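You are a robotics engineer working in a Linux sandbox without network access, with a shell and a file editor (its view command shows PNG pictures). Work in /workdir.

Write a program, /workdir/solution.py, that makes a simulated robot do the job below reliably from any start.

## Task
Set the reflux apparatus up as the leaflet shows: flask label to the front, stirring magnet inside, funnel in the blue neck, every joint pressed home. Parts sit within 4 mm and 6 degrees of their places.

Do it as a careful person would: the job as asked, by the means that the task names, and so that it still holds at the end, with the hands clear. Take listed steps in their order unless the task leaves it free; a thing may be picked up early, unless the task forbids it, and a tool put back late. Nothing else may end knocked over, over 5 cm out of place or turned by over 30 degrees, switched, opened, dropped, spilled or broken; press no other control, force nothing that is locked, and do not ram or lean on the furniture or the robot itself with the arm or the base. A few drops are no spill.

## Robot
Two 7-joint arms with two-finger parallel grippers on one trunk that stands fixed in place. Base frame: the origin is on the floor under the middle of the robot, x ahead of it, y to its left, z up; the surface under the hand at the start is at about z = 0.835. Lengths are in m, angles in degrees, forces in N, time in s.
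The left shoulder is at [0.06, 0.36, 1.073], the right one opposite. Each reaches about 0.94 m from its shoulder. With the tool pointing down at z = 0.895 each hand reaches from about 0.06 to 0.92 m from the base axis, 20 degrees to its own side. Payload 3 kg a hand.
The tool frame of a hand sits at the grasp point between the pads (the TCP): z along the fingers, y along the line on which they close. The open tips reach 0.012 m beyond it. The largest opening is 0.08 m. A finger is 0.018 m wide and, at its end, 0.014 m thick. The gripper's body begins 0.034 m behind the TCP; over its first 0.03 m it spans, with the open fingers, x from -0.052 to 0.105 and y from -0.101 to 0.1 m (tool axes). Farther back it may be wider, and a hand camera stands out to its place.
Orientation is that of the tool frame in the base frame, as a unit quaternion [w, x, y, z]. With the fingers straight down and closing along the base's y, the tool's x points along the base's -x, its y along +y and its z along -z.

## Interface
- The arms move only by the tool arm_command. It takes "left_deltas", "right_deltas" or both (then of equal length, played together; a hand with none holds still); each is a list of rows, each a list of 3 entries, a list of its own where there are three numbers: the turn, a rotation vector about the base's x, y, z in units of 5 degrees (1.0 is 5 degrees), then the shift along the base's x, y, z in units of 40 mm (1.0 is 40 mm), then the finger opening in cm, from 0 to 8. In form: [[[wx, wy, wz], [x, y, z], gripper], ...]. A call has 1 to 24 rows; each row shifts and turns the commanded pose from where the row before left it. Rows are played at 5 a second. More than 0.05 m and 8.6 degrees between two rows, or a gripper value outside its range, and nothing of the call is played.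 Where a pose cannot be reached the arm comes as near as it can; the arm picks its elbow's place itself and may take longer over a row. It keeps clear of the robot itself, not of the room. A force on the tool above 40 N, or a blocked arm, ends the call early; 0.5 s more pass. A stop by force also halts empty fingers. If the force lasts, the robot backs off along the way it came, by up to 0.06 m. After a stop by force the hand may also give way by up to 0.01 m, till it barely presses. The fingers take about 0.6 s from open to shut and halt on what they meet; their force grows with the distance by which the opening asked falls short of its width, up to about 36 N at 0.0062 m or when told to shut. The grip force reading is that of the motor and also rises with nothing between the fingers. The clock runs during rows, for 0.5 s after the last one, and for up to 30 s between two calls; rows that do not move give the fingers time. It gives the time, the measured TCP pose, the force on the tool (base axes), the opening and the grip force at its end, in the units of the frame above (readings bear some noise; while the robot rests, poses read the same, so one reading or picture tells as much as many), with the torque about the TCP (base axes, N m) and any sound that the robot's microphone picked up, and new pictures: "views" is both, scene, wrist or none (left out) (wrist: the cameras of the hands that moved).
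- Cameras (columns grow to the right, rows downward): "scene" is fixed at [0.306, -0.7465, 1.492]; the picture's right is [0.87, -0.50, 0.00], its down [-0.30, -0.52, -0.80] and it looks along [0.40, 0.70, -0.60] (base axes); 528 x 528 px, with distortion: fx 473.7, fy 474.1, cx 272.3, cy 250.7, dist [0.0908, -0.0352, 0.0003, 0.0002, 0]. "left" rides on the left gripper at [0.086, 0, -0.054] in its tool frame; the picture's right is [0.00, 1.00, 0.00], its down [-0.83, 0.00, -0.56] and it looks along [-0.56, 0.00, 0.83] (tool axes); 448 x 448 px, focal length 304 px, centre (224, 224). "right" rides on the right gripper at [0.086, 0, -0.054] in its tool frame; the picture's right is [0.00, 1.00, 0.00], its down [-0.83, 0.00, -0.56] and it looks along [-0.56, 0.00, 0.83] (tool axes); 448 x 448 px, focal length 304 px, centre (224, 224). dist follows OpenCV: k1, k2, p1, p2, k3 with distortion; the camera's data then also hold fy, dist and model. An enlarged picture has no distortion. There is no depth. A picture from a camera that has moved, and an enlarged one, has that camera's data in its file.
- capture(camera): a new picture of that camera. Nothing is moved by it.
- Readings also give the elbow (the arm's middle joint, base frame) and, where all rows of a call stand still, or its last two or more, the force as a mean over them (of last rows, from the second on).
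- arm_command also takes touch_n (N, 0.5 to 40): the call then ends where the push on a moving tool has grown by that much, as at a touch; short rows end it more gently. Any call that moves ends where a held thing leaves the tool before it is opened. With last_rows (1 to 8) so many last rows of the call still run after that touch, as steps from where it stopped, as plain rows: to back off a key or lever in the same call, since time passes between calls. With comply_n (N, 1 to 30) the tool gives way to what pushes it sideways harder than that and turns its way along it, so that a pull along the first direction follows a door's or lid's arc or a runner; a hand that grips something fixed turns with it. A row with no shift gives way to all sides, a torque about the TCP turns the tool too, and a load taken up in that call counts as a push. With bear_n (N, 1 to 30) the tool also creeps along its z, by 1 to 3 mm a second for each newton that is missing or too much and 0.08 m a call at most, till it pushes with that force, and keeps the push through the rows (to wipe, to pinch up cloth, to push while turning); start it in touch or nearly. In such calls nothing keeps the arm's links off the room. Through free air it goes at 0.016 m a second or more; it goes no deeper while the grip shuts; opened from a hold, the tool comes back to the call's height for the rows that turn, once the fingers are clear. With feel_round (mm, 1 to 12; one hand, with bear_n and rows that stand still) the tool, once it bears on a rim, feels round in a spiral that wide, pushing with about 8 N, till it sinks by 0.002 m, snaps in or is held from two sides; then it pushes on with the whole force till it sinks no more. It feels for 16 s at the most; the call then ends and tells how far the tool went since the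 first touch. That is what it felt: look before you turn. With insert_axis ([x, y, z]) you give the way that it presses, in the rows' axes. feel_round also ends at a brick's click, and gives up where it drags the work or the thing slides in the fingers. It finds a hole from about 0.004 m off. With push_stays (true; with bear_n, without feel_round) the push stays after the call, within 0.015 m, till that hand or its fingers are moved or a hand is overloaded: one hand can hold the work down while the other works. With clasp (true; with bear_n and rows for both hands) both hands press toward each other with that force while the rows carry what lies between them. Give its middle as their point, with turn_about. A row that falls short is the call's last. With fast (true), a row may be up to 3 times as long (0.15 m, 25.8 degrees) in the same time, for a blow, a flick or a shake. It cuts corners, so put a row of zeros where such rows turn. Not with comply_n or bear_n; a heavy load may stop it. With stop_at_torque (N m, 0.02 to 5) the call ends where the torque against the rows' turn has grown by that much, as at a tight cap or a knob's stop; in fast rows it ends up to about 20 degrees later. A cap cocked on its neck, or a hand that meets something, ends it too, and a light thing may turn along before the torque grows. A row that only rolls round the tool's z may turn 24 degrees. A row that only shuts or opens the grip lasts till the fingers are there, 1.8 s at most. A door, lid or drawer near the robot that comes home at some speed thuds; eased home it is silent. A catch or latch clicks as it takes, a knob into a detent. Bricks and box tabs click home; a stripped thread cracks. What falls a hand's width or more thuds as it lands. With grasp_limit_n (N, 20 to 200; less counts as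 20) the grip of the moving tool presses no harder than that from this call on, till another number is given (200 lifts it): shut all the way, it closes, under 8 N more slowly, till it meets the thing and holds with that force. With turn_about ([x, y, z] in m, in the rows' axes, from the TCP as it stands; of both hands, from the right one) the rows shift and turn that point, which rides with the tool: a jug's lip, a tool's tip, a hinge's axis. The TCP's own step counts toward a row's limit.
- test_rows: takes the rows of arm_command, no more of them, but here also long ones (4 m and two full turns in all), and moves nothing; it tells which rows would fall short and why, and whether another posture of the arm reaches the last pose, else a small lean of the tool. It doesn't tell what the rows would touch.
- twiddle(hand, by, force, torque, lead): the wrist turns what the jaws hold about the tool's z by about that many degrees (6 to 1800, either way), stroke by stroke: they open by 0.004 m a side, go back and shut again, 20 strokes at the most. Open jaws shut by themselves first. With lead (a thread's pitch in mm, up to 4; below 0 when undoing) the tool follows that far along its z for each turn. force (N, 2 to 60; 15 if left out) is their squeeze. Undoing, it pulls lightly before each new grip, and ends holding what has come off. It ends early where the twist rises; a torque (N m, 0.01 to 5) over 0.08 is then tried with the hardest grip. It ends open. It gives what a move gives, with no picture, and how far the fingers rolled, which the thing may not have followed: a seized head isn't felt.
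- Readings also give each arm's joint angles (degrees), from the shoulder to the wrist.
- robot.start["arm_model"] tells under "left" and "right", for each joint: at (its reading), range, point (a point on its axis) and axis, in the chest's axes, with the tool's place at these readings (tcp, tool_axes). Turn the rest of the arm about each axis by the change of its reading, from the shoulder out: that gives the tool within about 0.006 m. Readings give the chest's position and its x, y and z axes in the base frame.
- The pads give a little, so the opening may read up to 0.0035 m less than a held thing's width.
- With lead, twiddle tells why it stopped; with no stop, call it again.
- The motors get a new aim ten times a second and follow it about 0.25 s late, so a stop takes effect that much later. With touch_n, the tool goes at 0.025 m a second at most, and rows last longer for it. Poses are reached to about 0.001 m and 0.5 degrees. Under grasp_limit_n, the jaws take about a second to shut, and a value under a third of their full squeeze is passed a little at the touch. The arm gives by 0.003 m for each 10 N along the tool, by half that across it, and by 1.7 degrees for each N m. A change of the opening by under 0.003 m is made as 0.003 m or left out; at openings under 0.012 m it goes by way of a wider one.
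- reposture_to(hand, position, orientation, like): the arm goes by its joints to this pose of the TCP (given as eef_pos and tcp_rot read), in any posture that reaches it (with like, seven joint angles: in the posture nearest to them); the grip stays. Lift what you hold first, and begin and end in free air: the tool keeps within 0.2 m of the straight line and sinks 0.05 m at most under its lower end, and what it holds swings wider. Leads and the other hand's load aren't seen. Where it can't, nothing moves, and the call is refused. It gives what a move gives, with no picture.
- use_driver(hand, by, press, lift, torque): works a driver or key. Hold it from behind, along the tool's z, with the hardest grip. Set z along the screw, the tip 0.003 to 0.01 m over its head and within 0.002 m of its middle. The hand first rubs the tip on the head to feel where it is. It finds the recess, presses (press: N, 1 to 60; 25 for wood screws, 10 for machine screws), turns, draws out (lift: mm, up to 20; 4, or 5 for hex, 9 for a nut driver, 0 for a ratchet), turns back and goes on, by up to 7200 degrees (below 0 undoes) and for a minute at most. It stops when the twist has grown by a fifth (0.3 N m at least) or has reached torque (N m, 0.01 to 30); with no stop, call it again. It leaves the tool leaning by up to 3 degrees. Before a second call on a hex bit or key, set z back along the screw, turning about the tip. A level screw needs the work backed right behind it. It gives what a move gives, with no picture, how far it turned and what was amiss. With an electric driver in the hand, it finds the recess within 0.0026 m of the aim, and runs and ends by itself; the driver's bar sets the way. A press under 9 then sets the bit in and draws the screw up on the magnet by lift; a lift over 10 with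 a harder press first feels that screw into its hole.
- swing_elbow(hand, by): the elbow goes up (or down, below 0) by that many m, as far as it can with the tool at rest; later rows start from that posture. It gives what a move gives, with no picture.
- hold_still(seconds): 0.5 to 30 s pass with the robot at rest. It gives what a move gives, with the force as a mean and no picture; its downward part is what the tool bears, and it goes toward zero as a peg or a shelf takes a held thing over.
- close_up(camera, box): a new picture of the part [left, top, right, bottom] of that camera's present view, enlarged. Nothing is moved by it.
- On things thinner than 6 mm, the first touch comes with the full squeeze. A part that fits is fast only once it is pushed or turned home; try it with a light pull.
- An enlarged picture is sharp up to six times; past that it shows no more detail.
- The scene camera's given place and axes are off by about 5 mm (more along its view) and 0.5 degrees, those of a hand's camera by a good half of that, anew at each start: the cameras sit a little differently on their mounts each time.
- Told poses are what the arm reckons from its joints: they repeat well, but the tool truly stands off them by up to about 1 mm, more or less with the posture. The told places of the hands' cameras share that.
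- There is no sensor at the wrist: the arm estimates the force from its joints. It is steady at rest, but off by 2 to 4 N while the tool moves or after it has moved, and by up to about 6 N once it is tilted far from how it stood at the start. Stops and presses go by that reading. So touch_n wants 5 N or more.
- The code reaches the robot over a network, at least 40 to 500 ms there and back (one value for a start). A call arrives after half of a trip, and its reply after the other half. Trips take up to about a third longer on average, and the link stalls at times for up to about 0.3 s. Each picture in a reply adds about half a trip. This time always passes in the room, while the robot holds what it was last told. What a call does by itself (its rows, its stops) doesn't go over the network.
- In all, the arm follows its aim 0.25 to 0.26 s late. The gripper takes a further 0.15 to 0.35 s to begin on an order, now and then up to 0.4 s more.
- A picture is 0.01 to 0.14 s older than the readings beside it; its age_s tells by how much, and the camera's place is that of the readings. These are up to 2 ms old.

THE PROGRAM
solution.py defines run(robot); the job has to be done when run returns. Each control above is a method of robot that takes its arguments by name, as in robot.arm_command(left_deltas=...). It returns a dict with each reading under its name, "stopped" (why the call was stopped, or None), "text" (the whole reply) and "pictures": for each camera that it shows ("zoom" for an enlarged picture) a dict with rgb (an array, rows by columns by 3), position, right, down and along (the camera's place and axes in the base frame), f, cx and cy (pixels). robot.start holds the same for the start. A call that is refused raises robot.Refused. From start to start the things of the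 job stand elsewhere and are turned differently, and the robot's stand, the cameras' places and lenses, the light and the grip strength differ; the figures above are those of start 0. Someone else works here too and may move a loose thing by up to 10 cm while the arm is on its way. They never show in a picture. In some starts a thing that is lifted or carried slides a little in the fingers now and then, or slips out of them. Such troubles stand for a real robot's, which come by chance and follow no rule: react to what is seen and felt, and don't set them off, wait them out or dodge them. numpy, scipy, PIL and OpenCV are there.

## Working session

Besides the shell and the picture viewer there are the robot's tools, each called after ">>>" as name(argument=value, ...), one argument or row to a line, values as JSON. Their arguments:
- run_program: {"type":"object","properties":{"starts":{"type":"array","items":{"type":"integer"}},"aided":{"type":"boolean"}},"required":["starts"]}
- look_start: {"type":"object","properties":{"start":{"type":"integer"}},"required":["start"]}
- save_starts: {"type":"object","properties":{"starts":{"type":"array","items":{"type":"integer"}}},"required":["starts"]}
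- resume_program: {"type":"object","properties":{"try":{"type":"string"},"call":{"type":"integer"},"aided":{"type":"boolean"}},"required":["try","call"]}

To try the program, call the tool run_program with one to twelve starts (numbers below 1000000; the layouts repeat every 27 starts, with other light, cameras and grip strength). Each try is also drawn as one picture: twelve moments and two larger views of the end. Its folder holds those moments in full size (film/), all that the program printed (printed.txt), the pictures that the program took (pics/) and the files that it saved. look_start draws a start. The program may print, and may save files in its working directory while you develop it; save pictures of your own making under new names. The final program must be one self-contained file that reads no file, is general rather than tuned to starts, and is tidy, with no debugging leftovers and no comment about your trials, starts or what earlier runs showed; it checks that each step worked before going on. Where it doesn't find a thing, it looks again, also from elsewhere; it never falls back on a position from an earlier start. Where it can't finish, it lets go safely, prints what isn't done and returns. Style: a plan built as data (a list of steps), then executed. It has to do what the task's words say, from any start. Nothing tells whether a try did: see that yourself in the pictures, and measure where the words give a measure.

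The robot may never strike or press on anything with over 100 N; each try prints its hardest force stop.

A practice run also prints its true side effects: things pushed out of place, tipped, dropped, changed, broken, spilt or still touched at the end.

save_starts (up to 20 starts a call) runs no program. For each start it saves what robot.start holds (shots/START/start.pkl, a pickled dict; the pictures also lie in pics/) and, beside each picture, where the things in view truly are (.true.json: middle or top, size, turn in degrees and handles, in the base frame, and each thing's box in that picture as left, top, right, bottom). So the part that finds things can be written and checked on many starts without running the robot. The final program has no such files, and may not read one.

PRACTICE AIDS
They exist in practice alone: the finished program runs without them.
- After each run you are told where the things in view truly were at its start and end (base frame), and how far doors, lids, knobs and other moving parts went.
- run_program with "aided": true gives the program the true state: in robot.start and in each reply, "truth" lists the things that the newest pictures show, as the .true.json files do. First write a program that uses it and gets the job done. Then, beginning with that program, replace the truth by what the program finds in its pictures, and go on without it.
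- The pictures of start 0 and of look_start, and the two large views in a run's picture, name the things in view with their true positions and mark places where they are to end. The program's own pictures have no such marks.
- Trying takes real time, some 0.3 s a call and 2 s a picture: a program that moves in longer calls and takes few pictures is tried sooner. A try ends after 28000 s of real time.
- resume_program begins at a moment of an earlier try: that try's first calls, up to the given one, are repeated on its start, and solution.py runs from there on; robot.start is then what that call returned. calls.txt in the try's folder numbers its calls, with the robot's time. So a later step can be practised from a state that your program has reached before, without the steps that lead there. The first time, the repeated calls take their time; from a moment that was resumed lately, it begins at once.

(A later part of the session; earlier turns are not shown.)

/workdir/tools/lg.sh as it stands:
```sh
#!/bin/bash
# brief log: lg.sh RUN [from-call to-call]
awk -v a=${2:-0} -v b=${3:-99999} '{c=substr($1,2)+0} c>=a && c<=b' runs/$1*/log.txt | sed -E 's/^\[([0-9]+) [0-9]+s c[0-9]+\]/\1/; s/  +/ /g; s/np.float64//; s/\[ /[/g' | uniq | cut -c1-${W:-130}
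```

```bash
cd /workdir; W=170 tools/lg.sh 037_start46 150 370 | grep -vE ' refit | search '; echo ......; W=170 tools/lg.sh 037_start46 540 1300 | grep -vE ' refit | search | host | held '
```

```text
170 STEP flask into the block, label to the front
170 take flask left tilt30 cost0.62 key(False, 168, (60.0)) open40
184 held flask q0.53 tip [-1.7 3.2 5. ] 3.1d w19.6 err[-2 1 2]
209 host block q0.89 [0.89 0.89] [-0.2 -0.7 0.6] 0.3d
210 held flask q0.74 tip [1.7 4.9 2.5] 2.9d w19.6 err[0 0 1] yaw+0
221 host block q0.89 [0.89 0.88] [0.1 -0. 0.2] 0.0d
222 held flask q0.73 tip [-0.1 -0.5 -0. ] 0.3d w19.6 err[0 0 0] yaw+0
223 lined left tilt90 cost0.20 keyNone open42
226 sunk tip-seat [0.1 -0.2 38.1] 0.0d w19.6
227 gw 32.1 tip-seat [0.5 0.5 5.7] 0.0d dF [-2.2 -0.6 0.3] F [0.7 0.3 -2.6] M [-0.22 -0.44 0.12] w19.6
228 gw 4.7 tip-seat [-0.1 0.4 1.4] 0.1d dF [-3.6 -0.8 0.2] F [-0.7 0.1 -2.7] M [-0.05 -0.44 0.05] w19.6
228 inserted tip-seat [-0.1 0.4 1.4] 0.1d
229 gw 2.0 tip-seat [-0.6 0.9 1.2] 0.3d dF [-1.6 -0.1 2. ] F [1.3 -0.1 1.6] M [0.18 -0.52 0.03] w19.6
230 gw 2.0 tip-seat [-0.8 0.9 1.1] 0.3d dF [-1.7 0.7 2. ] F [1.1 -0.2 4.2] M [0.18 -0.45 0.1 ] w19.6
231 gw 2.0 tip-seat [-0.6 1. 1. ] 0.5d dF [-0.9 0.6 4.4] F [1.9 -0.9 8.1] M [0.26 -0.46 0. ] w19.6
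232 gw 1.3 tip-seat [-0.6 1. 0.9] 0.5d dF [-0.9 1.2 5.8] F [1.9 -1.1 11.9] M [0.3 -0.45 -0.01] w19.6
233 gw 1.3 tip-seat [-0.4 0.9 0.9] 0.8d dF [-0.9 1.5 5.3] F [1.9 -1.6 13.7] M [0.37 -0.49 -0.02] w19.6
234 gw 1.3 tip-seat [-0.5 0.9 0.6] 0.7d dF [-0.8 0. 6.2] F [1.9 -3.5 15.6] M [0.3 -0.5 -0.03] w19.6
235 gw 1.3 tip-seat [-0.3 1.2 0.5] 1.0d dF [-0.6 -0.4 6.8] F [2.1 -4.3 17.4] M [0.33 -0.56 -0.04] w19.6
236 gw 1.3 tip-seat [-0.6 1.3 -0. ] 0.6d dF [0.5 -0. 8.9] F [3.2 -4.3 20.6] M [0.07 -0.2 0.03] w19.6
237 gw 1.3 tip-seat [-0.3 1.2 -0.2] 0.7d dF [0.2 -0. 9.6] F [2.9 -5. 23.2] M [0.08 -0.17 0.02] w19.6
238 pressed [] locked 0 [] tip-seat [-0.3 1. -0.4] 0.1d
239 !! Trouble the flask does not snap home
270 host block q0.87 [0.86 0.88] [0.1 -0.1 0.1] 2.0d
271 held flask q0.74 tip [-0.1 -0.9 -0.1] 0.7d w19.6 err[0 0 0] yaw+0
272 lined left tilt91 cost0.13 keyNone open42
275 sunk tip-seat [-0.2 0.1 38. ] 0.1d w19.6
276 gw 31.9 tip-seat [0.3 0.1 6.6] 0.1d dF [0. -0.5 1.6] F [1.3 0.1 -1.5] M [-0.11 -0.29 0.4 ] w19.6
277 gw 5.5 tip-seat [0.3 0.1 0.9] 0.1d dF [0.3 -0.1 2.8] F [1.6 0.5 -0.3] M [-0.15 -0.21 0.35] w19.6
277 inserted tip-seat [0.3 0.1 0.9] 0.1d
278 gw 2.0 tip-seat [0.2 -0. 0.8] 0.1d dF [0. 1.3 3.3] F [1.2 0.4 4.3] M [-0.1 -0.12 0.36] w19.6
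279 gw 2.0 tip-seat [0.1 0.4 0.9] 0.2d dF [1.3 0.9 2.4] F [2.4 -0.9 6.1] M [-0.1 -0.13 0.4 ] w19.6
280 gw 1.3 tip-seat [0.2 0.5 0.8] 0.2d dF [0.1 0.2 5.4] F [1.2 -2. 10.2] M [-0.11 -0.08 0.42] w19.6
281 gw 1.3 tip-seat [0.2 0.5 0.7] 0.2d dF [-0.1 0.8 5. ] F [0.9 -2.3 12.3] M [-0.1 -0.04 0.43] w19.6
282 gw 1.3 tip-seat [0.3 0.4 0.6] 0.3d dF [-0.2 1.3 5.5] F [0.8 -2.3 14. ] M [-0.06 -0.04 0.44] w19.6
283 gw 1.3 tip-seat [0.3 0.1 0.5] 0.4d dF [-0.7 1.2 6.5] F [0.3 -2.7 16.1] M [-0.03 -0.03 0.44] w19.6
284 gw 1.3 tip-seat [0.5 0.3 0.4] 0.6d dF [-0. -0.2 8.8] F [0.9 -4.6 19.6] M [0.11 -0.11 0.49] w19.6
285 gw 1.3 tip-seat [0.4 0.2 0.2] 0.7d dF [0.1 0. 8.3] F [1. -5.1 21.2] M [0.18 -0.13 0.47] w19.6
286 gw 1.3 tip-seat [1.1 0.8 -0.4] 0.4d dF [0.6 3.1 8.9] F [1.5 -2.4 22.8] M [-0.07 -0.05 0.34] w19.6
287 gw 1.3 tip-seat [1.1 0.8 -0.5] 0.3d dF [-1.2 2.7 10.9] F [-0.4 -3.1 25.7] M [-0.07 -0.01 0.36] w19.6
288 pressed [] locked 0 ['flask'] tip-seat [0.4 0.4 -0.3] 0.3d
289 !! Trouble the flask does not snap home
315 host block q0.88 [0.88 0.89] [0.2 -0. -0.1] 1.9d
316 held flask q0.74 tip [-0.8 -1. -0.2] 0.8d w19.6 err[0 0 0] yaw-0
317 lined left tilt91 cost0.16 keyNone open42
324 sunk tip-seat [-0. -0.2 38.2] 0.2d w19.6
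325 gw 32.1 tip-seat [0.1 0.3 6.1] 0.2d dF [0. -0.5 -0.9] F [2.3 0.4 -3.7] M [0.08 -0.53 0.38] w19.6
326 gw 5.0 tip-seat [-0.2 0.1 1.3] 0.3d dF [0.6 -1.1 0.1] F [2.9 -0.2 -2.7] M [0.02 -0.47 0.33] w19.6
326 inserted tip-seat [-0.2 0.1 1.3] 0.3d
327 gw 2.0 tip-seat [0. -0.2 1.1] 0.3d dF [0.7 -0.2 2.7] F [3. -0.2 2.4] M [0.05 -0.46 0.36] w19.6
328 gw 2.0 tip-seat [0. -0.2 1. ] 0.4d dF [-0.5 0.1 3.2] F [1.7 -1. 5.9] M [0.09 -0.4 0.43] w19.6
329 gw 2.0 tip-seat [0.1 -0.1 0.9] 0.3d dF [0.4 -0.1 5.6] F [2.6 -2. 10.4] M [0.06 -0.35 0.48] w19.6
330 gw 1.3 tip-seat [0.4 0.1 0.7] 0.4d dF [-0.1 1.3 4.6] F [2.1 -1.5 12.1] M [0.12 -0.29 0.42] w19.6
331 gw 1.3 tip-seat [0.5 0.3 0.7] 0.5d dF [0.3 1.2 5.3] F [2.5 -2. 13.8] M [0.16 -0.28 0.44] w19.6
332 gw 1.3 tip-seat [0.8 0.1 0.3] 0.5d dF [-0.5 0.6 7.4] F [1.7 -3. 17. ] M [0.17 -0.26 0.4 ] w19.6
333 gw 1.3 tip-seat [0.8 -0.1 0. ] 0.6d dF [-1.1 0.4 5.9] F [1. -3.8 17.4] M [0.14 -0.24 0.31] w19.6
334 gw 1.3 tip-seat [0.8 -0.1 -0. ] 0.6d dF [-1. 0. 7.4] F [1.1 -4.3 19.1] M [0.19 -0.22 0.34] w19.6
335 gw 1.3 tip-seat [0.9 -0.1 -0.5] 0.3d dF [-0.7 2.2 11.8] F [1.4 -2.5 24.5] M [0. -0.2 0.3] w19.6
336 pressed [] locked 0 ['flask'] tip-seat [0.7 0.1 -0.5] 0.1d
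357 gw 2.0 [654.9 5.5 970.7] dF [-0.4 -0.3 3.2] F [-3.8 -0.6 1.5] M [0.07 -0.27 0.08] w28.0
358 gw 2.0 [654.7 5.3 970.6] dF [0.4 0.3 5.9] F [-3. 0. 4.2] M [0.08 -0.22 0.11] w28.0
359 gw 2.0 [655. 5.6 970.6] dF [-0.9 -1.3 9.4] F [-4.3 -1.6 7.7] M [0.06 -0.08 0.1 ] w28.0
360 gw 1.3 [654.9 5.5 970.6] dF [-0.1 -0.8 10.6] F [-3.5 -1.1 8.9] M [0.08 -0.07 0.11] w28.0
361 gw 1.3 [655.1 5.3 970.5] dF [-1.5 -0.2 14. ] F [-4.9 -0.5 12.3] M [0.1 -0.01 0.11] w28.0
362 gw 1.3 [655.1 5.4 970.5] dF [-1.1 -1. 15.6] F [-4.5 -1.3 13.9] M [0.03 0. 0.12] w28.0
363 gw 1.3 [654.7 5.2 970.4] dF [0. -0.3 17.1] F [-3.4 -0.6 15.4] M [0.06 -0.1 0.16] w28.0
364 gw 1.3 [655. 5.5 970.4] dF [-1.2 -1.5 19. ] F [-4.6 -1.8 17.3] M [0.01 -0.04 0.15] w28.0
365 HEARD snap
365 gw 1.3 [654.6 5.2 969.6] dF [-0.6 -1.2 20.8] F [-4. -1.5 19.1] M [-0.02 -0.02 0.16] w28.0
366 pressed [1] locked 1 ['flask'] 
368 press_again flask True
368 STEP dial thermometer into the block's well
368 take dial left tilt2 cost0.28 key(False, 33, 0) open52
......
569 !! NoWay the left hand finds no free way
572 !! NoWay the left hand finds no free way
575 !! NoWay the left hand finds no free way
578 !! NoWay the left hand finds no free way
581 !! NoWay the left hand finds no free way
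584 !! NoWay the left hand finds no free way
592 lined right tilt2 cost0.23 keyNone open37
597 sunk tip-seat [-0. 0.1 10.2] 0.2d w18.9
598 gw 9.2 tip-seat [0.2 0.3 1.5] 0.1d dF [0.7 0.2 2. ] F [-1.7 -1.7 1.1] M [0.18 -0.37 0.11] w18.9
598 inserted tip-seat [0.2 0.3 1.5] 0.1d
599 gw 2.0 tip-seat [0.3 0.4 1.4] 0.1d dF [0.2 0.6 2.2] F [-2.2 -2.2 4.9] M [0.19 -0.34 0.11] w18.9
600 gw 2.0 tip-seat [0.6 0.4 1.4] 0.0d dF [-0.4 0.7 1.8] F [-2.8 -2.6 6.8] M [0.2 -0.33 0.1 ] w18.9
601 gw 2.0 tip-seat [0.7 0.4 1.3] 0.0d dF [-1.2 0.3 3.9] F [-3.6 -3.3 10. ] M [0.19 -0.3 0.11] w18.9
602 gw 1.3 tip-seat [0.7 0.5 1.2] 0.1d dF [-1. -0.8 5.3] F [-3.4 -4.8 13.3] M [0.18 -0.31 0.12] w18.9
603 gw 1.3 tip-seat [0.5 0.5 1.1] 0.4d dF [1. 1.3 4.3] F [-1.4 -3.2 14.3] M [0.14 -0.34 0.12] w18.9
604 gw 1.3 tip-seat [0.7 0.6 1. ] 0.2d dF [-1.4 -0.3 5.7] F [-3.8 -4.9 16.3] M [0.1 -0.29 0.13] w18.9
605 HEARD snap
605 gw 1.3 tip-seat [0.4 -0. 0.1] 0.1d dF [-3.1 -1.2 5.8] F [-5.5 -6.1 17.6] M [0.16 -0.23 0.05] w18.9
606 pressed [1] locked 3 [] tip-seat [0.4 -0.1 0.1] 0.2d
609 STEP stem thermometer through the sleeve
609 take thermometer left tilt14 cost0.03 key(False, 3, 0) open26
652 lined left tilt14 cost0.00 keyNone open27
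655 sunk tip-seat [0.1 -0.2 130.5] 0.2d w5.3
656 gw 40.0 tip-seat [0.3 -0.2 90.4] 0.2d dF [-0.5 -0.5 1.1] F [0.9 -2.1 1.7] M [0.15 -0.21 0.16] w5.3
657 gw 40.0 tip-seat [0.2 0. 50.3] 0.2d dF [-0.8 1.6 -0.5] F [0.6 0. 0.1] M [0.07 -0.2 0.25] w5.3
658 gw 40.0 tip-seat [-0.2 -0.1 10.8] 0.2d dF [-0.4 2.1 -0.3] F [1. 0.5 0.3] M [0.26 -0.21 0.26] w5.3
659 gw 9.8 tip-seat [0.2 0. 0.8] 0.2d dF [0.1 1.8 -0.1] F [1.5 0.2 0.5] M [0.27 -0.28 0.24] w5.3
659 inserted tip-seat [0.2 0. 0.8] 0.2d
660 gw 2.0 tip-seat [0.1 -0.3 0.7] 0.2d dF [-1. 2. 0.6] F [0.4 -0.1 3.5] M [0.26 -0.25 0.25] w5.3
661 gw 2.0 tip-seat [1. -0.4 0.7] 0.2d dF [-1.2 2.3 1.8] F [0.2 -0.2 6.5] M [0.27 -0.31 0.23] w5.3
662 gw 2.0 tip-seat [1.3 -0.6 0.6] 0.4d dF [0.2 1.6 2.7] F [1.6 -1.2 9.2] M [0.34 -0.3 0.22] w5.3
663 gw 2.0 tip-seat [1.2 -0.5 0.7] 0.4d dF [-0.2 2.4 4. ] F [1.2 -0.8 12.2] M [0.33 -0.28 0.21] w5.3
664 gw 1.3 tip-seat [1.2 -0.6 0.7] 0.4d dF [-0.3 2.9 3.8] F [1.1 -0.6 13.8] M [0.35 -0.28 0.21] w5.3
665 HEARD snap, pop
665 gw 1.3 tip-seat [0.8 -0.8 -0.3] 0.5d dF [-0.9 0.7 4.2] F [0.5 -3. 15.1] M [0.38 -0.23 0.26] w5.3
666 HEARD snap
666 pressed [1, -1, 1] locked 4 [] tip-seat [-0.4 0.3 -0.3] 0.1d
668 HEARD pop
669 !! Trouble a joint has not been heard to snap home
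669 STEP funnel into the blue neck
669 take funnel right tilt0 cost0.12 key(False, 90, (255.0)) open40
713 lined right tilt1 cost0.00 keyNone open42
716 sunk tip-seat [-0.1 0.2 22.8] 0.2d w19.9
717 gw 16.8 tip-seat [0.5 -0.3 6.1] 0.2d dF [0.6 1.4 0. ] F [-0.3 -1.5 0.1] M [0.22 -0.12 0.18] w19.9
718 STOP arm_command stopped in row 3 ( TOUCH {'right': [0.4, -2.2, 0.6]}
718 gw 5.1 tip-seat [0.3 0.1 2.2] 0.1d dF [1.3 0.7 0.5] F [0.4 -2.2 0.6] M [0.21 -0.12 0.12] w19.9
718 inserted tip-seat [0.3 0.1 2.2] 0.1d
719 gw 2.0 tip-seat [0.5 0.3 2.1] 0.2d dF [1. 0.1 0.9] F [0.1 -2.4 3.7] M [0.19 -0.09 0.12] w19.9
720 gw 2.0 tip-seat [0.4 0.4 2. ] 0.2d dF [0.9 -0.2 2.2] F [0. -2.4 6.9] M [0.16 -0.06 0.11] w19.9
721 gw 2.0 tip-seat [0.6 0.4 2. ] 0.2d dF [0.3 -0.3 3.8] F [-0.6 -2.2 10.4] M [0.19 0. 0.11] w19.9
722 gw 1.3 tip-seat [0.6 0.7 1.9] 0.2d dF [0.4 -0.9 3.2] F [-0.5 -2.5 11.9] M [0.11 -0.02 0.13] w19.9
723 gw 1.3 tip-seat [1.5 0.7 1.7] 0.3d dF [-0. -0.7 3.7] F [-0.9 -2.1 13.3] M [0.14 0.03 0.13] w19.9
724 gw 1.3 tip-seat [1.6 0.7 1.6] 0.3d dF [-0.6 -1.3 5.9] F [-1.5 -2.6 16.3] M [0.15 0.07 0.15] w19.9
725 HEARD snap
725 gw 1.3 tip-seat [1.2 0.4 0.8] 0.4d dF [1.1 -0.1 3.4] F [0.2 -1.1 15.6] M [0.24 0.06 0.14] w19.9
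726 pressed [1] locked 4 [] tip-seat [1.1 0.4 0.8] 0.2d
729 !! Trouble a joint has not been heard to snap home
729 STEP stopper into the funnel
729 take stopper right tilt2 cost0.49 key(False, 120, 0) open31
770 lined right tilt76 cost0.07 keyNone open44
773 sunk tip-seat [0.1 -0.1 22.9] 0.2d w22.4
774 gw 16.9 tip-seat [0.2 0.1 6.5] 0.2d dF [-0.8 -0.3 0.1] F [-1.5 -2.4 0. ] M [0.07 -0.29 0.07] w22.4
775 gw 5.5 tip-seat [0. 0.1 1. ] 0.2d dF [-0.9 -0.4 0.6] F [-1.6 -2.5 0.5] M [0.11 -0.28 0.05] w22.4
775 inserted tip-seat [0. 0.1 1. ] 0.2d
776 gw 2.0 tip-seat [0.1 0.1 0.9] 0.4d dF [-0.9 -0.9 1. ] F [-1.6 -2.6 3.6] M [0.09 -0.29 0.05] w22.4
777 gw 2.0 tip-seat [0.2 0.2 0.8] 0.4d dF [-0.9 -1.5 2.5] F [-1.6 -2.9 7. ] M [0.09 -0.28 0.04] w22.4
778 gw 2.0 tip-seat [-0.1 0. 0.8] 0.6d dF [0.7 -0.8 4.2] F [0. -1.9 10.7] M [0.05 -0.31 0.09] w22.4
779 gw 1.3 tip-seat [-0.2 -0. 0.8] 0.8d dF [1.4 -0.8 3.5] F [0.7 -1.6 12.3] M [0.07 -0.33 0.08] w22.4
780 HEARD snap, pop
780 gw 1.3 tip-seat [0.4 -0. -0.4] 0.8d dF [1.1 -0.1 3.9] F [0.4 -0.8 13.6] M [0.1 -0.35 0.18] w22.4
781 pressed [1, -1] locked 4 [] tip-seat [0.3 -0.2 -0.4] 0.2d
784 press_again flask False
784 STEP condenser into the middle neck
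784 take condenser right tilt10 cost1.23 key(False, 169, (90.0)) open28
836 lined right tilt90 cost0.02 keyNone open40
839 sunk tip-seat [-0.2 0.1 28.3] 0.2d w18.5
840 gw 22.3 tip-seat [-0. 0.3 6. ] 0.2d dF [-1.9 -1.4 -0.4] F [-0.7 -3.8 -0.5] M [0.11 -0.31 -0.01] w18.5
841 gw 5.0 tip-seat [-0.6 -0.8 1. ] 0.1d dF [-1.6 -0.5 0.3] F [-0.4 -2.9 0.2] M [0.16 -0.33 -0.11] w18.5
841 inserted tip-seat [-0.6 -0.8 1. ] 0.1d
842 gw 2.0 tip-seat [-0.6 -0.6 0.9] 0.2d dF [-1.9 -1. 4.4] F [-0.7 -3.4 4.3] M [0.1 -0.28 -0.09] w18.5
843 gw 2.0 tip-seat [-0.7 -0.7 1.2] 0.3d dF [-0.9 -0.9 8.2] F [0.3 -3.3 8.1] M [0.16 -0.37 0. ] w18.5
844 gw 2.0 tip-seat [-0.8 -0.5 1.1] 0.4d dF [-0.6 -0.9 11.6] F [0.6 -3.3 11.5] M [0.18 -0.43 0.08] w18.5
845 gw 1.3 tip-seat [-0.8 -0.4 1.1] 0.3d dF [-1.1 -1.4 13.6] F [0.1 -3.8 13.5] M [0.17 -0.38 0.09] w18.5
846 gw 1.3 tip-seat [-0.5 -0.2 1.1] 0.7d dF [-0.5 -0.8 15.3] F [0.7 -3.2 15.2] M [0.25 -0.39 0.07] w18.5
847 HEARD snap, snap
847 gw 1.3 tip-seat [-0. -0.1 0.3] 0.6d dF [1.6 0.8 17. ] F [2.8 -1.6 16.9] M [0.2 -0.35 0.03] w18.5
848 pressed [1, 1] locked 6 ['flask', 'funnel', 'stopper'] tip-seat [-0.1 -0.1 0.1] 0.2d
850 HEARD pop
851 press_again flask False
865 gw 2.0 [653.8 6.5 1111.7] dF [-0.5 -0.4 3.4] F [-0.2 -2.4 2.9] M [0.25 0.07 0.12] w19.9
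866 gw 2.0 [653.7 6.5 1111.7] dF [-0.5 -0.6 6.4] F [-0.2 -2.6 5.9] M [0.25 0.11 0.12] w19.9
867 gw 2.0 [653.7 6.5 1111.7] dF [-0.3 -0.4 9.7] F [0. -2.4 9.2] M [0.19 0.16 0.13] w19.9
868 gw 1.3 [653.7 6.5 1111.7] dF [-0.4 -0.6 11.4] F [-0.1 -2.6 10.9] M [0.2 0.19 0.13] w19.9
869 gw 1.3 [653.7 6.5 1111.7] dF [-0.5 -0.7 12.7] F [-0.2 -2.7 12.2] M [0.19 0.19 0.13] w19.9
870 gw 1.3 [653.6 6.4 1111.7] dF [0.5 -0.3 15.7] F [0.8 -2.3 15.2] M [0.2 0.29 0.1 ] w19.9
871 gw 1.3 [653.7 6.4 1111.7] dF [-0.3 -0.2 17.2] F [0. -2.2 16.7] M [0.15 0.31 0.13] w19.9
872 gw 1.3 [653.5 6.3 1111.7] dF [1.1 0.4 18.7] F [1.4 -1.6 18.2] M [0.16 0.34 0.14] w19.9
873 HEARD snap
873 gw 1.3 [653.7 6.6 1111.8] dF [-0.8 -0.8 20.1] F [-0.5 -2.8 19.6] M [0.14 0.26 0.11] w19.9
874 pressed [1] locked 6 ['flask', 'funnel', 'stopper'] 
876 press_again condenser True
889 gw 2.0 [654.9 47.2 1019.8] dF [0.6 0.5 2. ] F [-1. 2.5 7.3] M [0.12 -0.07 0.21] w28.7
890 gw 2.0 [654.9 47.3 1019.8] dF [-0.3 0.2 3.6] F [-1.9 2.8 11.5] M [0.17 -0.03 0.21] w28.7
891 gw 2.0 [654.8 47.3 1019.8] dF [0.5 0.9 5.1] F [-1.1 4.1 15.5] M [0.18 0.02 0.21] w28.7
892 gw 1.3 [654.9 47.3 1019.8] dF [-1.5 -0.2 4.7] F [-3.1 3.5 17.5] M [0.2 0.03 0.25] w28.7
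893 gw 1.3 [654.9 47.3 1019.8] dF [-0.5 0.5 7.9] F [-2.1 4.5 21.9] M [0.25 0.08 0.23] w28.7
894 gw 1.3 [654.9 47.2 1019.7] dF [-1.1 0.2 7.5] F [-2.7 4.8 24.2] M [0.26 0.07 0.28] w29.0
895 gw 1.3 [654.9 47.2 1019.7] dF [-1.3 0.1 8. ] F [-2.9 5. 26. ] M [0.27 0.1 0.32] w29.0
896 gw 1.3 [654.9 47.3 1019.7] dF [-2.2 0.1 10.7] F [-3.8 5.3 29.8] M [0.27 0.14 0.33] w28.7
897 pressed [] locked 6 ['funnel', 'stopper', 'flask', 'condenser'] 
899 press_again funnel True
907 gw 2.0 [653.9 44.1 1100.4] dF [-0.2 -0.3 1.1] F [1.3 -1.4 5.2] M [0.22 0.2 0.07] w22.0
908 gw 2.0 [653.9 44.1 1100.4] dF [-0.7 0. 1.9] F [0.8 -0.8 8.1] M [0.19 0.23 0.07] w22.0
909 gw 2.0 [653.9 44.1 1100.4] dF [-1.1 -0. 3.6] F [0.4 -0.6 11.5] M [0.21 0.28 0.08] w22.0
910 gw 1.3 [653.9 44. 1100.3] dF [-1.2 -0.2 3.1] F [0.3 -0.5 13. ] M [0.18 0.33 0.09] w22.4
911 gw 1.3 [653.8 44. 1100.3] dF [0.1 0.9 3.7] F [1.6 0.8 14.5] M [0.18 0.34 0.08] w22.4
912 gw 1.3 [653.9 44. 1100.2] dF [-1.8 0.2 5.9] F [-0.3 0.2 17.6] M [0.19 0.34 0.09] w22.4
913 gw 1.3 [653.7 44.1 1100.2] dF [1.4 -0.6 5.7] F [2.9 -0.3 19.3] M [0.18 0.24 0.04] w22.4
914 gw 1.3 [653.9 44. 1100.2] dF [-0.4 0.8 6.5] F [1.1 1.2 21.1] M [0.21 0.23 0.05] w22.4
915 gw 1.3 [653.9 43.9 1100.1] dF [-1. 1.1 6.6] F [0.5 1.7 22.3] M [0.22 0.24 0.09] w22.4
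916 gw 1.3 [653.7 44.1 1100.1] dF [2.1 -1.1 8.9] F [3.6 -0.4 25.3] M [0.26 0.27 0.09] w22.4
917 gw 1.3 [653.9 43.9 1100. ] dF [-0.8 0.8 9. ] F [0.7 1.8 27.2] M [0.27 0.25 0.07] w22.4
918 gw 1.3 [653.8 44. 1100. ] dF [0.9 -0.8 9.2] F [2.4 0.3 28.6] M [0.26 0.21 0.05] w22.4
919 pressed [] locked 6 ['stopper', 'flask', 'condenser'] 
921 press_again stopper True
921 press_again flask False
935 gw 2.0 [653.9 6.2 1111.8] dF [0.2 0. 3.2] F [0. 0. 4.3] M [-0.04 -0.1 0.12] w19.9
936 gw 2.0 [653.9 6.2 1111.8] dF [0.1 0. 6.3] F [-0.1 0. 7.4] M [-0.07 -0.05 0.15] w19.9
937 gw 2.0 [653.9 6.2 1111.8] dF [-0.1 -0.2 9.6] F [-0.3 -0.2 10.7] M [-0.1 -0.02 0.15] w19.9
938 gw 1.3 [653.9 6.2 1111.8] dF [-0.1 -0.2 11. ] F [-0.3 -0.2 12.1] M [-0.1 0.01 0.15] w19.9
939 gw 1.3 [653.9 6.2 1111.8] dF [-0.3 -0.5 14.3] F [-0.5 -0.5 15.4] M [-0.11 0.05 0.17] w19.9
940 gw 1.3 [653.9 6.2 1111.8] dF [-0.4 -0.7 15.7] F [-0.6 -0.7 16.8] M [-0.12 0.06 0.2 ] w19.9
941 gw 1.3 [653.9 6.2 1111.8] dF [-0.8 -0.8 17.1] F [-1. -0.8 18.2] M [-0.1 0.07 0.2 ] w19.9
942 gw 1.3 [653.8 6.1 1111.7] dF [1.4 0.7 18.4] F [1.2 0.7 19.5] M [-0.09 0.07 0.21] w19.9
943 gw 1.3 [653.9 6.2 1111.7] dF [-0.8 -1.1 21.7] F [-1. -1.1 22.8] M [-0.13 0.12 0.21] w19.9
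944 gw 1.3 [653.8 6.1 1111.7] dF [0.9 0. 22.6] F [0.7 0. 23.7] M [-0.11 0.11 0.23] w19.9
945 gw 1.3 [653.9 6. 1111.7] dF [-0.4 0.9 24.2] F [-0.6 0.9 25.3] M [-0.1 0.12 0.2 ] w19.9
946 gw 1.3 [654. 6.2 1111.7] dF [-1.7 -2. 27.4] F [-1.9 -2. 28.5] M [-0.14 0.15 0.23] w19.9
947 gw 1.3 [653.9 6.1 1111.7] dF [0. -0.6 28.7] F [-0.2 -0.6 29.8] M [-0.13 0.15 0.24] w19.9
948 gw 1.3 [653.8 6.1 1111.6] dF [0.3 -0.5 30.1] F [0.1 -0.5 31.2] M [-0.15 0.14 0.24] w19.9
949 pressed [] locked 6 ['flask', 'condenser'] 
951 press_again condenser True
951 !! Trouble a joint has not been heard to snap home
951 STEP drying tube onto the condenser
951 take drying tube right tilt0 cost0.28 key(False, 33, 0) open44
987 lined right tilt89 cost0.00 keyNone open44
990 sunk tip-seat [0.4 -0.2 23.3] 0.1d w22.4
991 gw 17.3 tip-seat [0.3 -0.2 5.8] 0.1d dF [-0.5 1.2 0.7] F [2.8 -1.6 0.3] M [0.25 -0.43 0.33] w22.4
992 gw 4.8 tip-seat [0.3 -0.2 1.2] 0.2d dF [-0.5 1.3 2.4] F [2.8 -1.5 2. ] M [0.14 -0.34 0.2 ] w22.4
992 inserted tip-seat [0.3 -0.2 1.2] 0.2d
993 gw 2.0 tip-seat [0.2 0. 1.2] 0.1d dF [-0.3 1.1 5.9] F [3. -1.7 5.5] M [0.14 -0.34 0.21] w22.4
994 gw 2.0 tip-seat [0.1 0.1 1.1] 0.2d dF [-0.3 0.8 9.7] F [3. -2. 9.3] M [0.17 -0.34 0.2 ] w22.4
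995 gw 1.3 tip-seat [-0.1 0.2 1.1] 0.2d dF [-0.1 0.9 11.9] F [3.2 -1.9 11.5] M [0.14 -0.34 0.19] w22.4
996 gw 1.3 tip-seat [-0.1 0.3 0.8] 0.4d dF [0.4 0.6 15.7] F [3.7 -2.2 15.3] M [0.14 -0.34 0.19] w22.4
997 HEARD snap, pop
997 gw 1.3 tip-seat [-0.2 0.6 -0.1] 0.4d dF [0.1 0. 15.5] F [3.4 -2.8 15.1] M [0.24 -0.18 0.31] w22.4
998 pressed [1, -1] locked 6 [] tip-seat [0.4 0.1 -0.4] 0.4d
1001 press_again flask False
1017 gw 2.0 [652. 3.1 1059.9] dF [0.5 0.2 4.3] F [1.9 2.3 5.4] M [-0.2 -0.12 0.03] w29.0
1018 gw 2.0 [652.2 3.1 1059.9] dF [-1.6 0.2 8.2] F [-0.2 2.3 9.3] M [-0.17 -0.05 0.03] w29.0
1019 HEARD snap
1019 gw 2.0 [652. 3.2 1060. ] dF [-1.6 1.4 12.4] F [-0.2 3.5 13.5] M [-0.1 -0.04 0. ] w29.0
1020 pressed [1] locked 7 ['flask', 'condenser', 'drying tube'] 
1022 press_again condenser True
1040 gw 2.0 [654.4 5.5 1182.2] dF [0.7 0. 3.5] F [0.5 0.1 2.2] M [0.11 -0.09 -0.01] w19.6
1041 gw 2.0 [654.3 5.5 1182.2] dF [1.1 0.1 6.4] F [0.9 0.2 5.1] M [0.1 -0.04 0. ] w19.6
1042 gw 2.0 [654.3 5.5 1182.1] dF [1.2 0.3 9.5] F [1. 0.4 8.2] M [0.06 -0.03 -0.01] w19.6
1043 gw 1.3 [654.3 5.5 1182.1] dF [1.3 0.2 11. ] F [1.1 0.3 9.7] M [0.08 0.02 -0.01] w19.6
1044 gw 1.3 [654.7 5.5 1182. ] dF [-1.9 -0.4 11.8] F [-2.1 -0.3 10.5] M [0.11 -0.02 -0.03] w19.6
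1045 gw 1.3 [654.3 5.4 1182. ] dF [0.2 -0.1 15. ] F [0. 0. 13.7] M [0.08 -0.03 0.02] w19.6
1046 gw 1.3 [654.3 5.4 1182. ] dF [0.2 0. 16.4] F [0. 0.1 15.1] M [0.09 -0.05 0.01] w19.2
1047 gw 1.3 [654.3 5.4 1182. ] dF [0.1 0. 17.9] F [-0.1 0.1 16.6] M [0.09 -0.04 0.01] w19.2
1048 gw 1.3 [654.3 5.4 1182. ] dF [0.1 -0.1 19.5] F [-0.1 0. 18.2] M [0.1 -0.03 0.03] w19.2
1049 gw 1.3 [654.3 5.4 1182. ] dF [0.3 0.1 22.4] F [0.1 0.2 21.1] M [0.1 0. 0.03] w19.2
1050 gw 1.3 [654.3 5.3 1182. ] dF [0.5 0.2 23.9] F [0.3 0.3 22.6] M [0.1 -0.02 0.01] w19.2
1051 gw 1.3 [654.3 5.3 1181.9] dF [0.7 0.3 25.3] F [0.5 0.4 24. ] M [0.12 -0.01 0.03] w19.2
1052 HEARD pop
1052 gw 1.3 [654.2 5.3 1181.8] dF [0.4 0.6 28.2] F [0.2 0.7 26.9] M [0.14 -0.11 -0.02] w19.2
1053 gw 1.3 [654.4 5.5 1181.7] dF [-1.4 -0.8 30.1] F [-1.6 -0.7 28.8] M [0.08 -0.02 -0.01] w19.2
1054 pressed [-1] locked 6 ['drying tube', 'flask', 'condenser'] 
1056 press_again drying tube True
1056 press_again flask False
1074 gw 2.0 [652.1 3.3 1059.1] dF [-0.4 0.3 4.2] F [1.1 -0.2 4.9] M [0.06 -0.25 0.41] w29.0
1075 gw 2.0 [652. 3.3 1059.1] dF [-0.9 0.7 8.1] F [0.6 0.2 8.8] M [0.08 -0.19 0.39] w29.0
1076 gw 2.0 [652. 3.4 1059. ] dF [0.2 0.4 11.9] F [1.7 -0.1 12.6] M [0.09 -0.17 0.36] w29.0
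1077 gw 1.3 [651.8 3.5 1059.1] dF [1.2 -0.8 14. ] F [2.7 -1.3 14.7] M [0.12 -0.2 0.4 ] w29.0
1078 gw 1.3 [652. 3.3 1059. ] dF [-0.5 0.8 16.2] F [1. 0.3 16.9] M [0.15 -0.12 0.38] w29.0
1079 HEARD snap
1079 gw 1.3 [652.7 4.2 1059.2] dF [1.8 0. 20.1] F [3.3 -0.5 20.8] M [0.19 -0.17 0.35] w29.0
1080 pressed [1] locked 7 ['flask', 'condenser', 'drying tube'] 
1082 press_again condenser True
1100 gw 2.0 [654.4 5.2 1182.5] dF [1. -0.9 2.6] F [0.6 -3.3 1. ] M [0.43 -0.24 -0.04] w19.2
1101 gw 2.0 [654.5 5. 1182.5] dF [0.4 -0.1 5.8] F [0. -2.5 4.2] M [0.44 -0.19 -0.05] w19.2
1102 gw 2.0 [654.4 5. 1182.5] dF [0.4 0.1 8.9] F [0. -2.3 7.3] M [0.42 -0.13 -0.06] w19.2
1103 gw 2.0 [654.4 4.9 1182.5] dF [0.5 0.3 12. ] F [0.1 -2.1 10.4] M [0.41 -0.09 -0.04] w19.2
1104 gw 1.3 [654.6 5.1 1182.5] dF [-1.2 -1.1 13.7] F [-1.6 -3.5 12.1] M [0.38 -0.08 -0.05] w19.2
1105 gw 1.3 [654.5 5. 1182.5] dF [-0.4 -0.2 16.3] F [-0.8 -2.6 14.7] M [0.36 -0.13 -0.07] w19.2
1106 gw 1.3 [654.4 4.9 1182.5] dF [-0.3 0. 17.6] F [-0.7 -2.4 16. ] M [0.37 -0.14 -0.07] w19.2
1107 gw 1.3 [654.4 4.9 1182.5] dF [-0.4 0. 19.4] F [-0.8 -2.4 17.8] M [0.38 -0.12 -0.06] w19.2
1108 gw 1.3 [654.4 4.9 1182.5] dF [-0.2 0.3 22.3] F [-0.6 -2.1 20.7] M [0.37 -0.11 -0.07] w19.2
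1109 gw 1.3 [654.4 4.9 1182.4] dF [-0.1 0.3 24. ] F [-0.5 -2.1 22.4] M [0.37 -0.11 -0.07] w19.2
1110 gw 1.3 [654.3 4.9 1182.4] dF [0. 0.3 25.8] F [-0.4 -2.1 24.2] M [0.4 -0.1 -0.06] w19.2
1111 gw 1.3 [654.3 4.8 1182.4] dF [0.1 0.5 27.3] F [-0.3 -1.9 25.7] M [0.39 -0.09 -0.07] w19.2
1112 HEARD pop
1112 gw 1.3 [654.2 4.7 1182.3] dF [0.1 0.8 30.5] F [-0.3 -1.6 28.9] M [0.35 -0.05 -0.03] w19.2
1113 pressed [-1] locked 6 ['drying tube', 'flask', 'condenser'] 
1115 press_again drying tube True
1115 press_again flask False
1133 gw 2.0 [651.7 3.6 1060.2] dF [-0.1 0.4 4.6] F [-0.5 0.2 4.4] M [0. -0.46 0.03] w29.0
1134 gw 2.0 [651.7 3.5 1060.2] dF [-0.6 0.7 8.7] F [-1. 0.5 8.5] M [0.03 -0.39 0.02] w29.0
1135 gw 2.0 [651.7 3.5 1060.2] dF [-1. 1. 12.7] F [-1.4 0.8 12.5] M [0.05 -0.35 0.02] w29.0
1136 gw 1.3 [651.7 3.5 1060.2] dF [-1.5 1.4 16.8] F [-1.9 1.2 16.6] M [0.07 -0.28 0.01] w29.0
1137 gw 1.3 [651.6 3.6 1060.2] dF [1. -0.4 18.6] F [0.6 -0.6 18.4] M [0.05 -0.28 0.08] w29.0
1138 HEARD snap
1138 gw 1.3 [652.2 3.7 1060.2] dF [3.4 -1. 20. ] F [3. -1.2 19.8] M [0.07 -0.34 0.02] w29.0
1139 pressed [1] locked 7 ['flask', 'condenser', 'drying tube'] 
1141 press_again condenser True
1159 gw 2.0 [654.1 5. 1182.3] dF [0.5 0.2 3.4] F [3.1 -1.4 2.5] M [0.22 0.27 0.21] w19.2
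1160 gw 2.0 [654. 4.9 1182.2] dF [0.7 0.2 6.5] F [3.3 -1.4 5.6] M [0.22 0.34 0.2 ] w19.2
1161 gw 2.0 [654.1 4.9 1182.2] dF [0.1 -0.4 9.6] F [2.7 -2. 8.7] M [0.23 0.36 0.21] w19.2
1162 gw 1.3 [654. 4.9 1182.2] dF [0.5 -0.1 11.1] F [3.1 -1.7 10.2] M [0.23 0.37 0.2 ] w19.2
1163 gw 1.3 [654. 4.9 1182.1] dF [0.5 0. 12.5] F [3.1 -1.6 11.6] M [0.23 0.37 0.19] w19.2
1164 gw 1.3 [654.1 4.9 1182.1] dF [0. -0.2 15.5] F [2.6 -1.8 14.6] M [0.3 0.36 0.18] w18.9
1165 gw 1.3 [654.1 4.9 1182.1] dF [-0.6 -0.5 16.6] F [2. -2.1 15.7] M [0.29 0.34 0.2 ] w18.9
1166 gw 1.3 [654.1 4.9 1182.1] dF [-0.1 -0.1 18.1] F [2.5 -1.7 17.2] M [0.31 0.31 0.18] w18.9
1167 gw 1.3 [654. 4.8 1182.1] dF [0.4 0.2 21.2] F [3. -1.4 20.3] M [0.31 0.35 0.19] w18.9
1168 gw 1.3 [654. 4.8 1182. ] dF [0.5 0.2 22.7] F [3.1 -1.4 21.8] M [0.32 0.34 0.19] w18.9
1169 gw 1.3 [654.3 5. 1182. ] dF [-1.3 -1.4 23.9] F [1.3 -3. 23. ] M [0.3 0.37 0.17] w18.9
1170 gw 1.3 [654.1 4.8 1182. ] dF [-0.2 -0.3 25.4] F [2.4 -1.9 24.5] M [0.34 0.34 0.18] w18.9
1171 gw 1.3 [653.9 4.7 1182. ] dF [1.2 0.6 28.5] F [3.8 -1. 27.6] M [0.31 0.38 0.19] w18.9
1172 HEARD pop
1172 gw 1.3 [653.8 4.6 1181.7] dF [1.1 0.5 29.8] F [3.7 -1.1 28.9] M [0.32 0.34 0.15] w18.9
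1173 gw 1.3 [654.4 5.1 1181.6] dF [-0.4 -0.7 31.5] F [2.2 -2.3 30.6] M [0.3 0.33 0.16] w18.9
1174 pressed [-1] locked 6 ['drying tube', 'flask', 'condenser'] 
1176 press_again drying tube True
1176 press_again flask False
1194 gw 2.0 [652. 3.2 1060. ] dF [-1. 0.2 3.4] F [-0.2 3. 5.1] M [0.03 -0.24 -0.02] w29.0
1195 gw 2.0 [652. 3.2 1060. ] dF [-1.5 0.5 7.5] F [-0.7 3.3 9.2] M [0.04 -0.19 -0.01] w29.0
1196 gw 2.0 [651.7 3.3 1060. ] dF [0. -0.9 11.3] F [0.8 1.9 13. ] M [0.04 -0.17 -0.02] w29.0
1197 gw 1.3 [651.7 3.3 1060. ] dF [-0.1 -1.2 15.4] F [0.7 1.6 17.1] M [0.05 -0.06 0.01] w29.0
1198 HEARD snap
1198 gw 1.3 [652.3 3.9 1059.8] dF [-0.5 0.7 17.9] F [0.3 3.5 19.6] M [0.01 -0.12 -0.02] w29.0
1199 pressed [1] locked 7 ['flask', 'condenser', 'drying tube'] 
1201 press_again condenser True
1219 gw 2.0 [654.2 5.3 1182.9] dF [1.3 0.3 3.3] F [2. -1.7 2.6] M [0.39 0.13 0.03] w18.5
1220 gw 2.0 [654.4 5.5 1182.9] dF [-0.3 -0.8 6.4] F [0.4 -2.8 5.7] M [0.28 0.19 -0.01] w18.5
1221 gw 2.0 [654.2 5.2 1182.9] dF [0.6 0.2 9.1] F [1.3 -1.8 8.4] M [0.27 0.21 0.03] w18.5
1222 gw 1.3 [654.3 5.4 1182.9] dF [-0.6 -0.8 11. ] F [0.1 -2.8 10.3] M [0.24 0.25 0.02] w18.5
1223 gw 1.3 [654.1 5.2 1182.9] dF [1.4 0.6 13.7] F [2.1 -1.4 13. ] M [0.24 0.29 0.01] w18.5
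1224 gw 1.3 [654.3 5.3 1182.8] dF [-0.3 -0.7 15. ] F [0.4 -2.7 14.3] M [0.24 0.31 -0.02] w18.5
1225 gw 1.3 [654.1 5.2 1182.8] dF [1. 0.5 16.2] F [1.7 -1.5 15.5] M [0.25 0.32 -0.03] w18.5
1226 gw 1.3 [654.3 5.4 1182.8] dF [-1. -1. 20.1] F [-0.3 -3. 19.4] M [0.12 0.45 -0.04] w18.5
1227 HEARD pop
1227 gw 1.3 [654.2 5.2 1182.7] dF [0.8 0.8 20.3] F [1.5 -1.2 19.6] M [0.21 0.34 0.04] w18.5
1228 gw 1.3 [654.4 5.4 1182.6] dF [-0.7 -0.3 22.1] F [0. -2.3 21.4] M [0.12 0.36 0.08] w18.5
1229 gw 1.3 [654.2 5.2 1182.6] dF [1. 0.8 24.2] F [1.7 -1.2 23.5] M [0.13 0.46 0.11] w18.5
1230 gw 1.3 [654.4 5.4 1182.6] dF [-0.5 -0.3 27. ] F [0.2 -2.3 26.3] M [0.09 0.5 0.11] w18.5
1231 gw 1.3 [654. 5.1 1182.6] dF [1.8 1.2 26.7] F [2.5 -0.8 26. ] M [0.25 0.24 0.08] w18.5
1232 gw 1.3 [654.3 5.3 1182.6] dF [0.2 0.2 29.2] F [0.9 -1.8 28.5] M [0.16 0.42 0.08] w18.5
1233 gw 1.3 [654.3 5.4 1182.6] dF [-0.3 -0.1 30.5] F [0.4 -2.1 29.8] M [0.14 0.43 0.07] w18.5
1234 pressed [-1] locked 6 ['drying tube', 'flask', 'condenser'] 
1236 press_again drying tube True
1236 press_again flask False
1254 gw 2.0 [652.1 3.3 1059.4] dF [-0.7 0.9 4.2] F [0.2 0. 4.5] M [-0.03 -0.26 0.25] w29.0
1255 gw 2.0 [651.7 3.5 1059.3] dF [0.8 -0.3 8. ] F [1.7 -1.2 8.3] M [0.02 -0.29 0.3 ] w29.0
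1256 gw 2.0 [651.9 3.5 1059.3] dF [-2.1 0.2 12.3] F [-1.2 -0.7 12.6] M [0.05 -0.22 0.32] w29.0
1257 gw 1.3 [651.9 3.4 1059.3] dF [-1.6 1.3 14.4] F [-0.7 0.4 14.7] M [0.05 -0.19 0.28] w29.0
1258 gw 1.3 [651.7 3.5 1059.3] dF [1.1 -0.5 16.3] F [2. -1.4 16.6] M [0.07 -0.18 0.34] w29.0
1259 HEARD snap
1259 gw 1.3 [652.5 4. 1059.4] dF [0.3 2.3 20.3] F [1.2 1.4 20.6] M [0.1 -0.08 0.25] w29.0
1260 pressed [1] locked 7 ['flask', 'condenser', 'drying tube'] 
1262 press_again condenser True
1280 gw 2.0 [654.2 5.2 1182.1] dF [0.5 0.2 3.4] F [-0.9 -1. 3.6] M [0.28 -0.22 -0.02] w18.5
1281 gw 2.0 [654.1 5.2 1182.1] dF [0.8 0.3 6.2] F [-0.6 -0.9 6.4] M [0.27 -0.22 -0.02] w18.5
1282 gw 2.0 [654. 5.1 1182.1] dF [0.8 0.6 9.7] F [-0.6 -0.6 9.9] M [0.18 -0.07 0.01] w18.5
1283 gw 1.3 [654.2 5.3 1182.1] dF [-0.3 -0.5 11.2] F [-1.7 -1.7 11.4] M [0.17 -0.15 -0.01] w18.5
1284 HEARD pop
1284 gw 1.3 [654.2 5.3 1182. ] dF [0. -0.2 13.9] F [-1.4 -1.4 14.1] M [0.21 -0.13 0.02] w18.5
1285 gw 1.3 [654. 5.1 1182. ] dF [0.1 0.2 14.4] F [-1.3 -1. 14.6] M [0.4 -0.34 -0.01] w18.5
1286 gw 1.3 [654.3 5.4 1182. ] dF [-0.6 -0.9 15.8] F [-2. -2.1 16. ] M [0.38 -0.12 -0.05] w18.5
1287 gw 1.3 [654. 5.2 1182. ] dF [0.3 0.2 18. ] F [-1.1 -1. 18.2] M [0.37 -0.09 -0.06] w18.5
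1288 gw 1.3 [654.2 5.3 1182. ] dF [0. -1. 20.8] F [-1.4 -2.2 21. ] M [0.27 -0.06 -0.13] w18.5
1289 gw 1.3 [653.9 5.1 1182. ] dF [1. 0.4 21. ] F [-0.4 -0.8 21.2] M [0.4 -0.33 -0.15] w18.5
1290 gw 1.3 [653.8 5. 1182. ] dF [0.1 -0.1 22.5] F [-1.3 -1.3 22.7] M [0.46 -0.63 -0.13] w18.5
1291 gw 1.3 [654.1 5.3 1181.9] dF [-0.8 -0.7 25.8] F [-2.2 -1.9 26. ] M [0.34 -0.28 0. ] w18.5
1292 gw 1.3 [653.8 5.1 1181.9] dF [1.1 0.5 30.9] F [-0.3 -0.7 31.1] M [0.05 0.14 -0.03] w18.5
1293 pressed [-1] locked 6 ['drying tube', 'flask', 'condenser'] 
1295 press_again drying tube True
1295 press_again flask False
```

```bash
cd /workdir; W=150 tools/lg.sh 037_start46 1300 9999 | grep -vE ' refit | search | host | held | gw | sunk | inserted ' | tail -80; echo; W=170 tools/lg.sh 037_start46 540 592
```

```text
1318 HEARD snap
1319 pressed [1] locked 7 ['flask', 'condenser', 'drying tube'] 
1321 press_again condenser True
1342 HEARD pop
1353 pressed [-1] locked 6 ['drying tube', 'flask', 'condenser'] 
1355 press_again drying tube True
1355 press_again flask False
1378 HEARD snap
1379 pressed [1] locked 7 ['flask', 'condenser', 'drying tube'] 
1381 press_again condenser True
1405 HEARD pop
1414 pressed [-1] locked 6 ['drying tube', 'flask', 'condenser'] 
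1416 press_again drying tube True
1416 !! Trouble a joint has not been heard to snap home
1416 STEP bung into the drying tube
1416 take bung left tilt15 cost0.32 key(False, 118, 0) open41
1452 lined left tilt75 cost0.28 keyNone open34
1463 HEARD snap
1464 pressed [1] locked 7 ['flask', 'condenser', 'drying tube'] tip-seat [-0.1 -0.2 -0.4] 0.2d
1467 press_again flask False
1492 HEARD snap
1493 pressed [1] locked 8 ['flask', 'condenser', 'drying tube'] 
1495 press_again condenser True
1520 pressed [] locked 8 ['drying tube', 'flask', 'condenser'] 
1522 press_again drying tube True
1522 press_again flask False
1547 pressed [] locked 8 ['flask', 'condenser'] 
1549 press_again condenser True
1549 !! Trouble a joint has not been heard to snap home
1549 STEP every joint pressed home
1549 press_again flask False
1566 pressed [] locked 8 ['flask', 'adaptor', 'sleeve', 'thermometer', 'funnel', 'stopper', 'condenser', 'drying tube', 'bung'] 
1568 press_again condenser True
1585 HEARD snap
1586 pressed [1] locked 9 ['adaptor', 'sleeve', 'thermometer', 'funnel', 'stopper', 'drying tube', 'bung'] 
1588 press_again adaptor True
1592 END real 3769s open 0 rss 297

553 refit sleeve q0.69 1.2mm 0.1d err[0 1 2]
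553 refit sleeve q0.48 1.1mm 0.2d err[0 1 2]
553 refit sleeve q0.51 0.9mm 8.6d err[0 0 1]
553 refit sleeve q0.38 0.9mm 8.4d err[0 0 1]
553 refit sleeve q0.36 1.0mm 4.1d err[0 1 1]
553 refit sleeve q0.36 1.0mm 3.8d err[0 0 1]
555 refit sleeve q0.69 0.2mm 0.1d err[0 1 1]
555 refit sleeve q0.48 0.1mm 0.0d err[0 1 2]
555 refit sleeve q0.28 0.6mm 2.3d err[0 0 1]
555 refit sleeve q0.24 0.1mm 2.7d err[0 1 2]
555 refit sleeve q0.35 0.6mm 8.7d err[0 0 1]
555 refit sleeve q0.26 0.5mm 8.6d err[0 0 1]
557 refit sleeve q0.70 0.6mm 0.6d err[0 1 1]
557 refit sleeve q0.49 0.6mm 0.1d err[0 1 1]
557 refit sleeve q0.38 0.6mm 7.6d err[0 1 1]
557 refit sleeve q0.32 0.6mm 7.6d err[0 1 1]
557 refit sleeve q0.35 1.1mm 6.5d err[-1 1 2]
569 !! NoWay the left hand finds no free way
572 !! NoWay the left hand finds no free way
575 !! NoWay the left hand finds no free way
578 !! NoWay the left hand finds no free way
581 !! NoWay the left hand finds no free way
584 !! NoWay the left hand finds no free way
591 host adaptor q0.73 [0.92 0.61] [-0. 0.2 -0.4] 0.0d
591 held sleeve q0.61 tip [-0.1 1.1 -2.1] 1.6d w19.2 err[1 0 0]
592 lined right tilt2 cost0.23 keyNone open37
```

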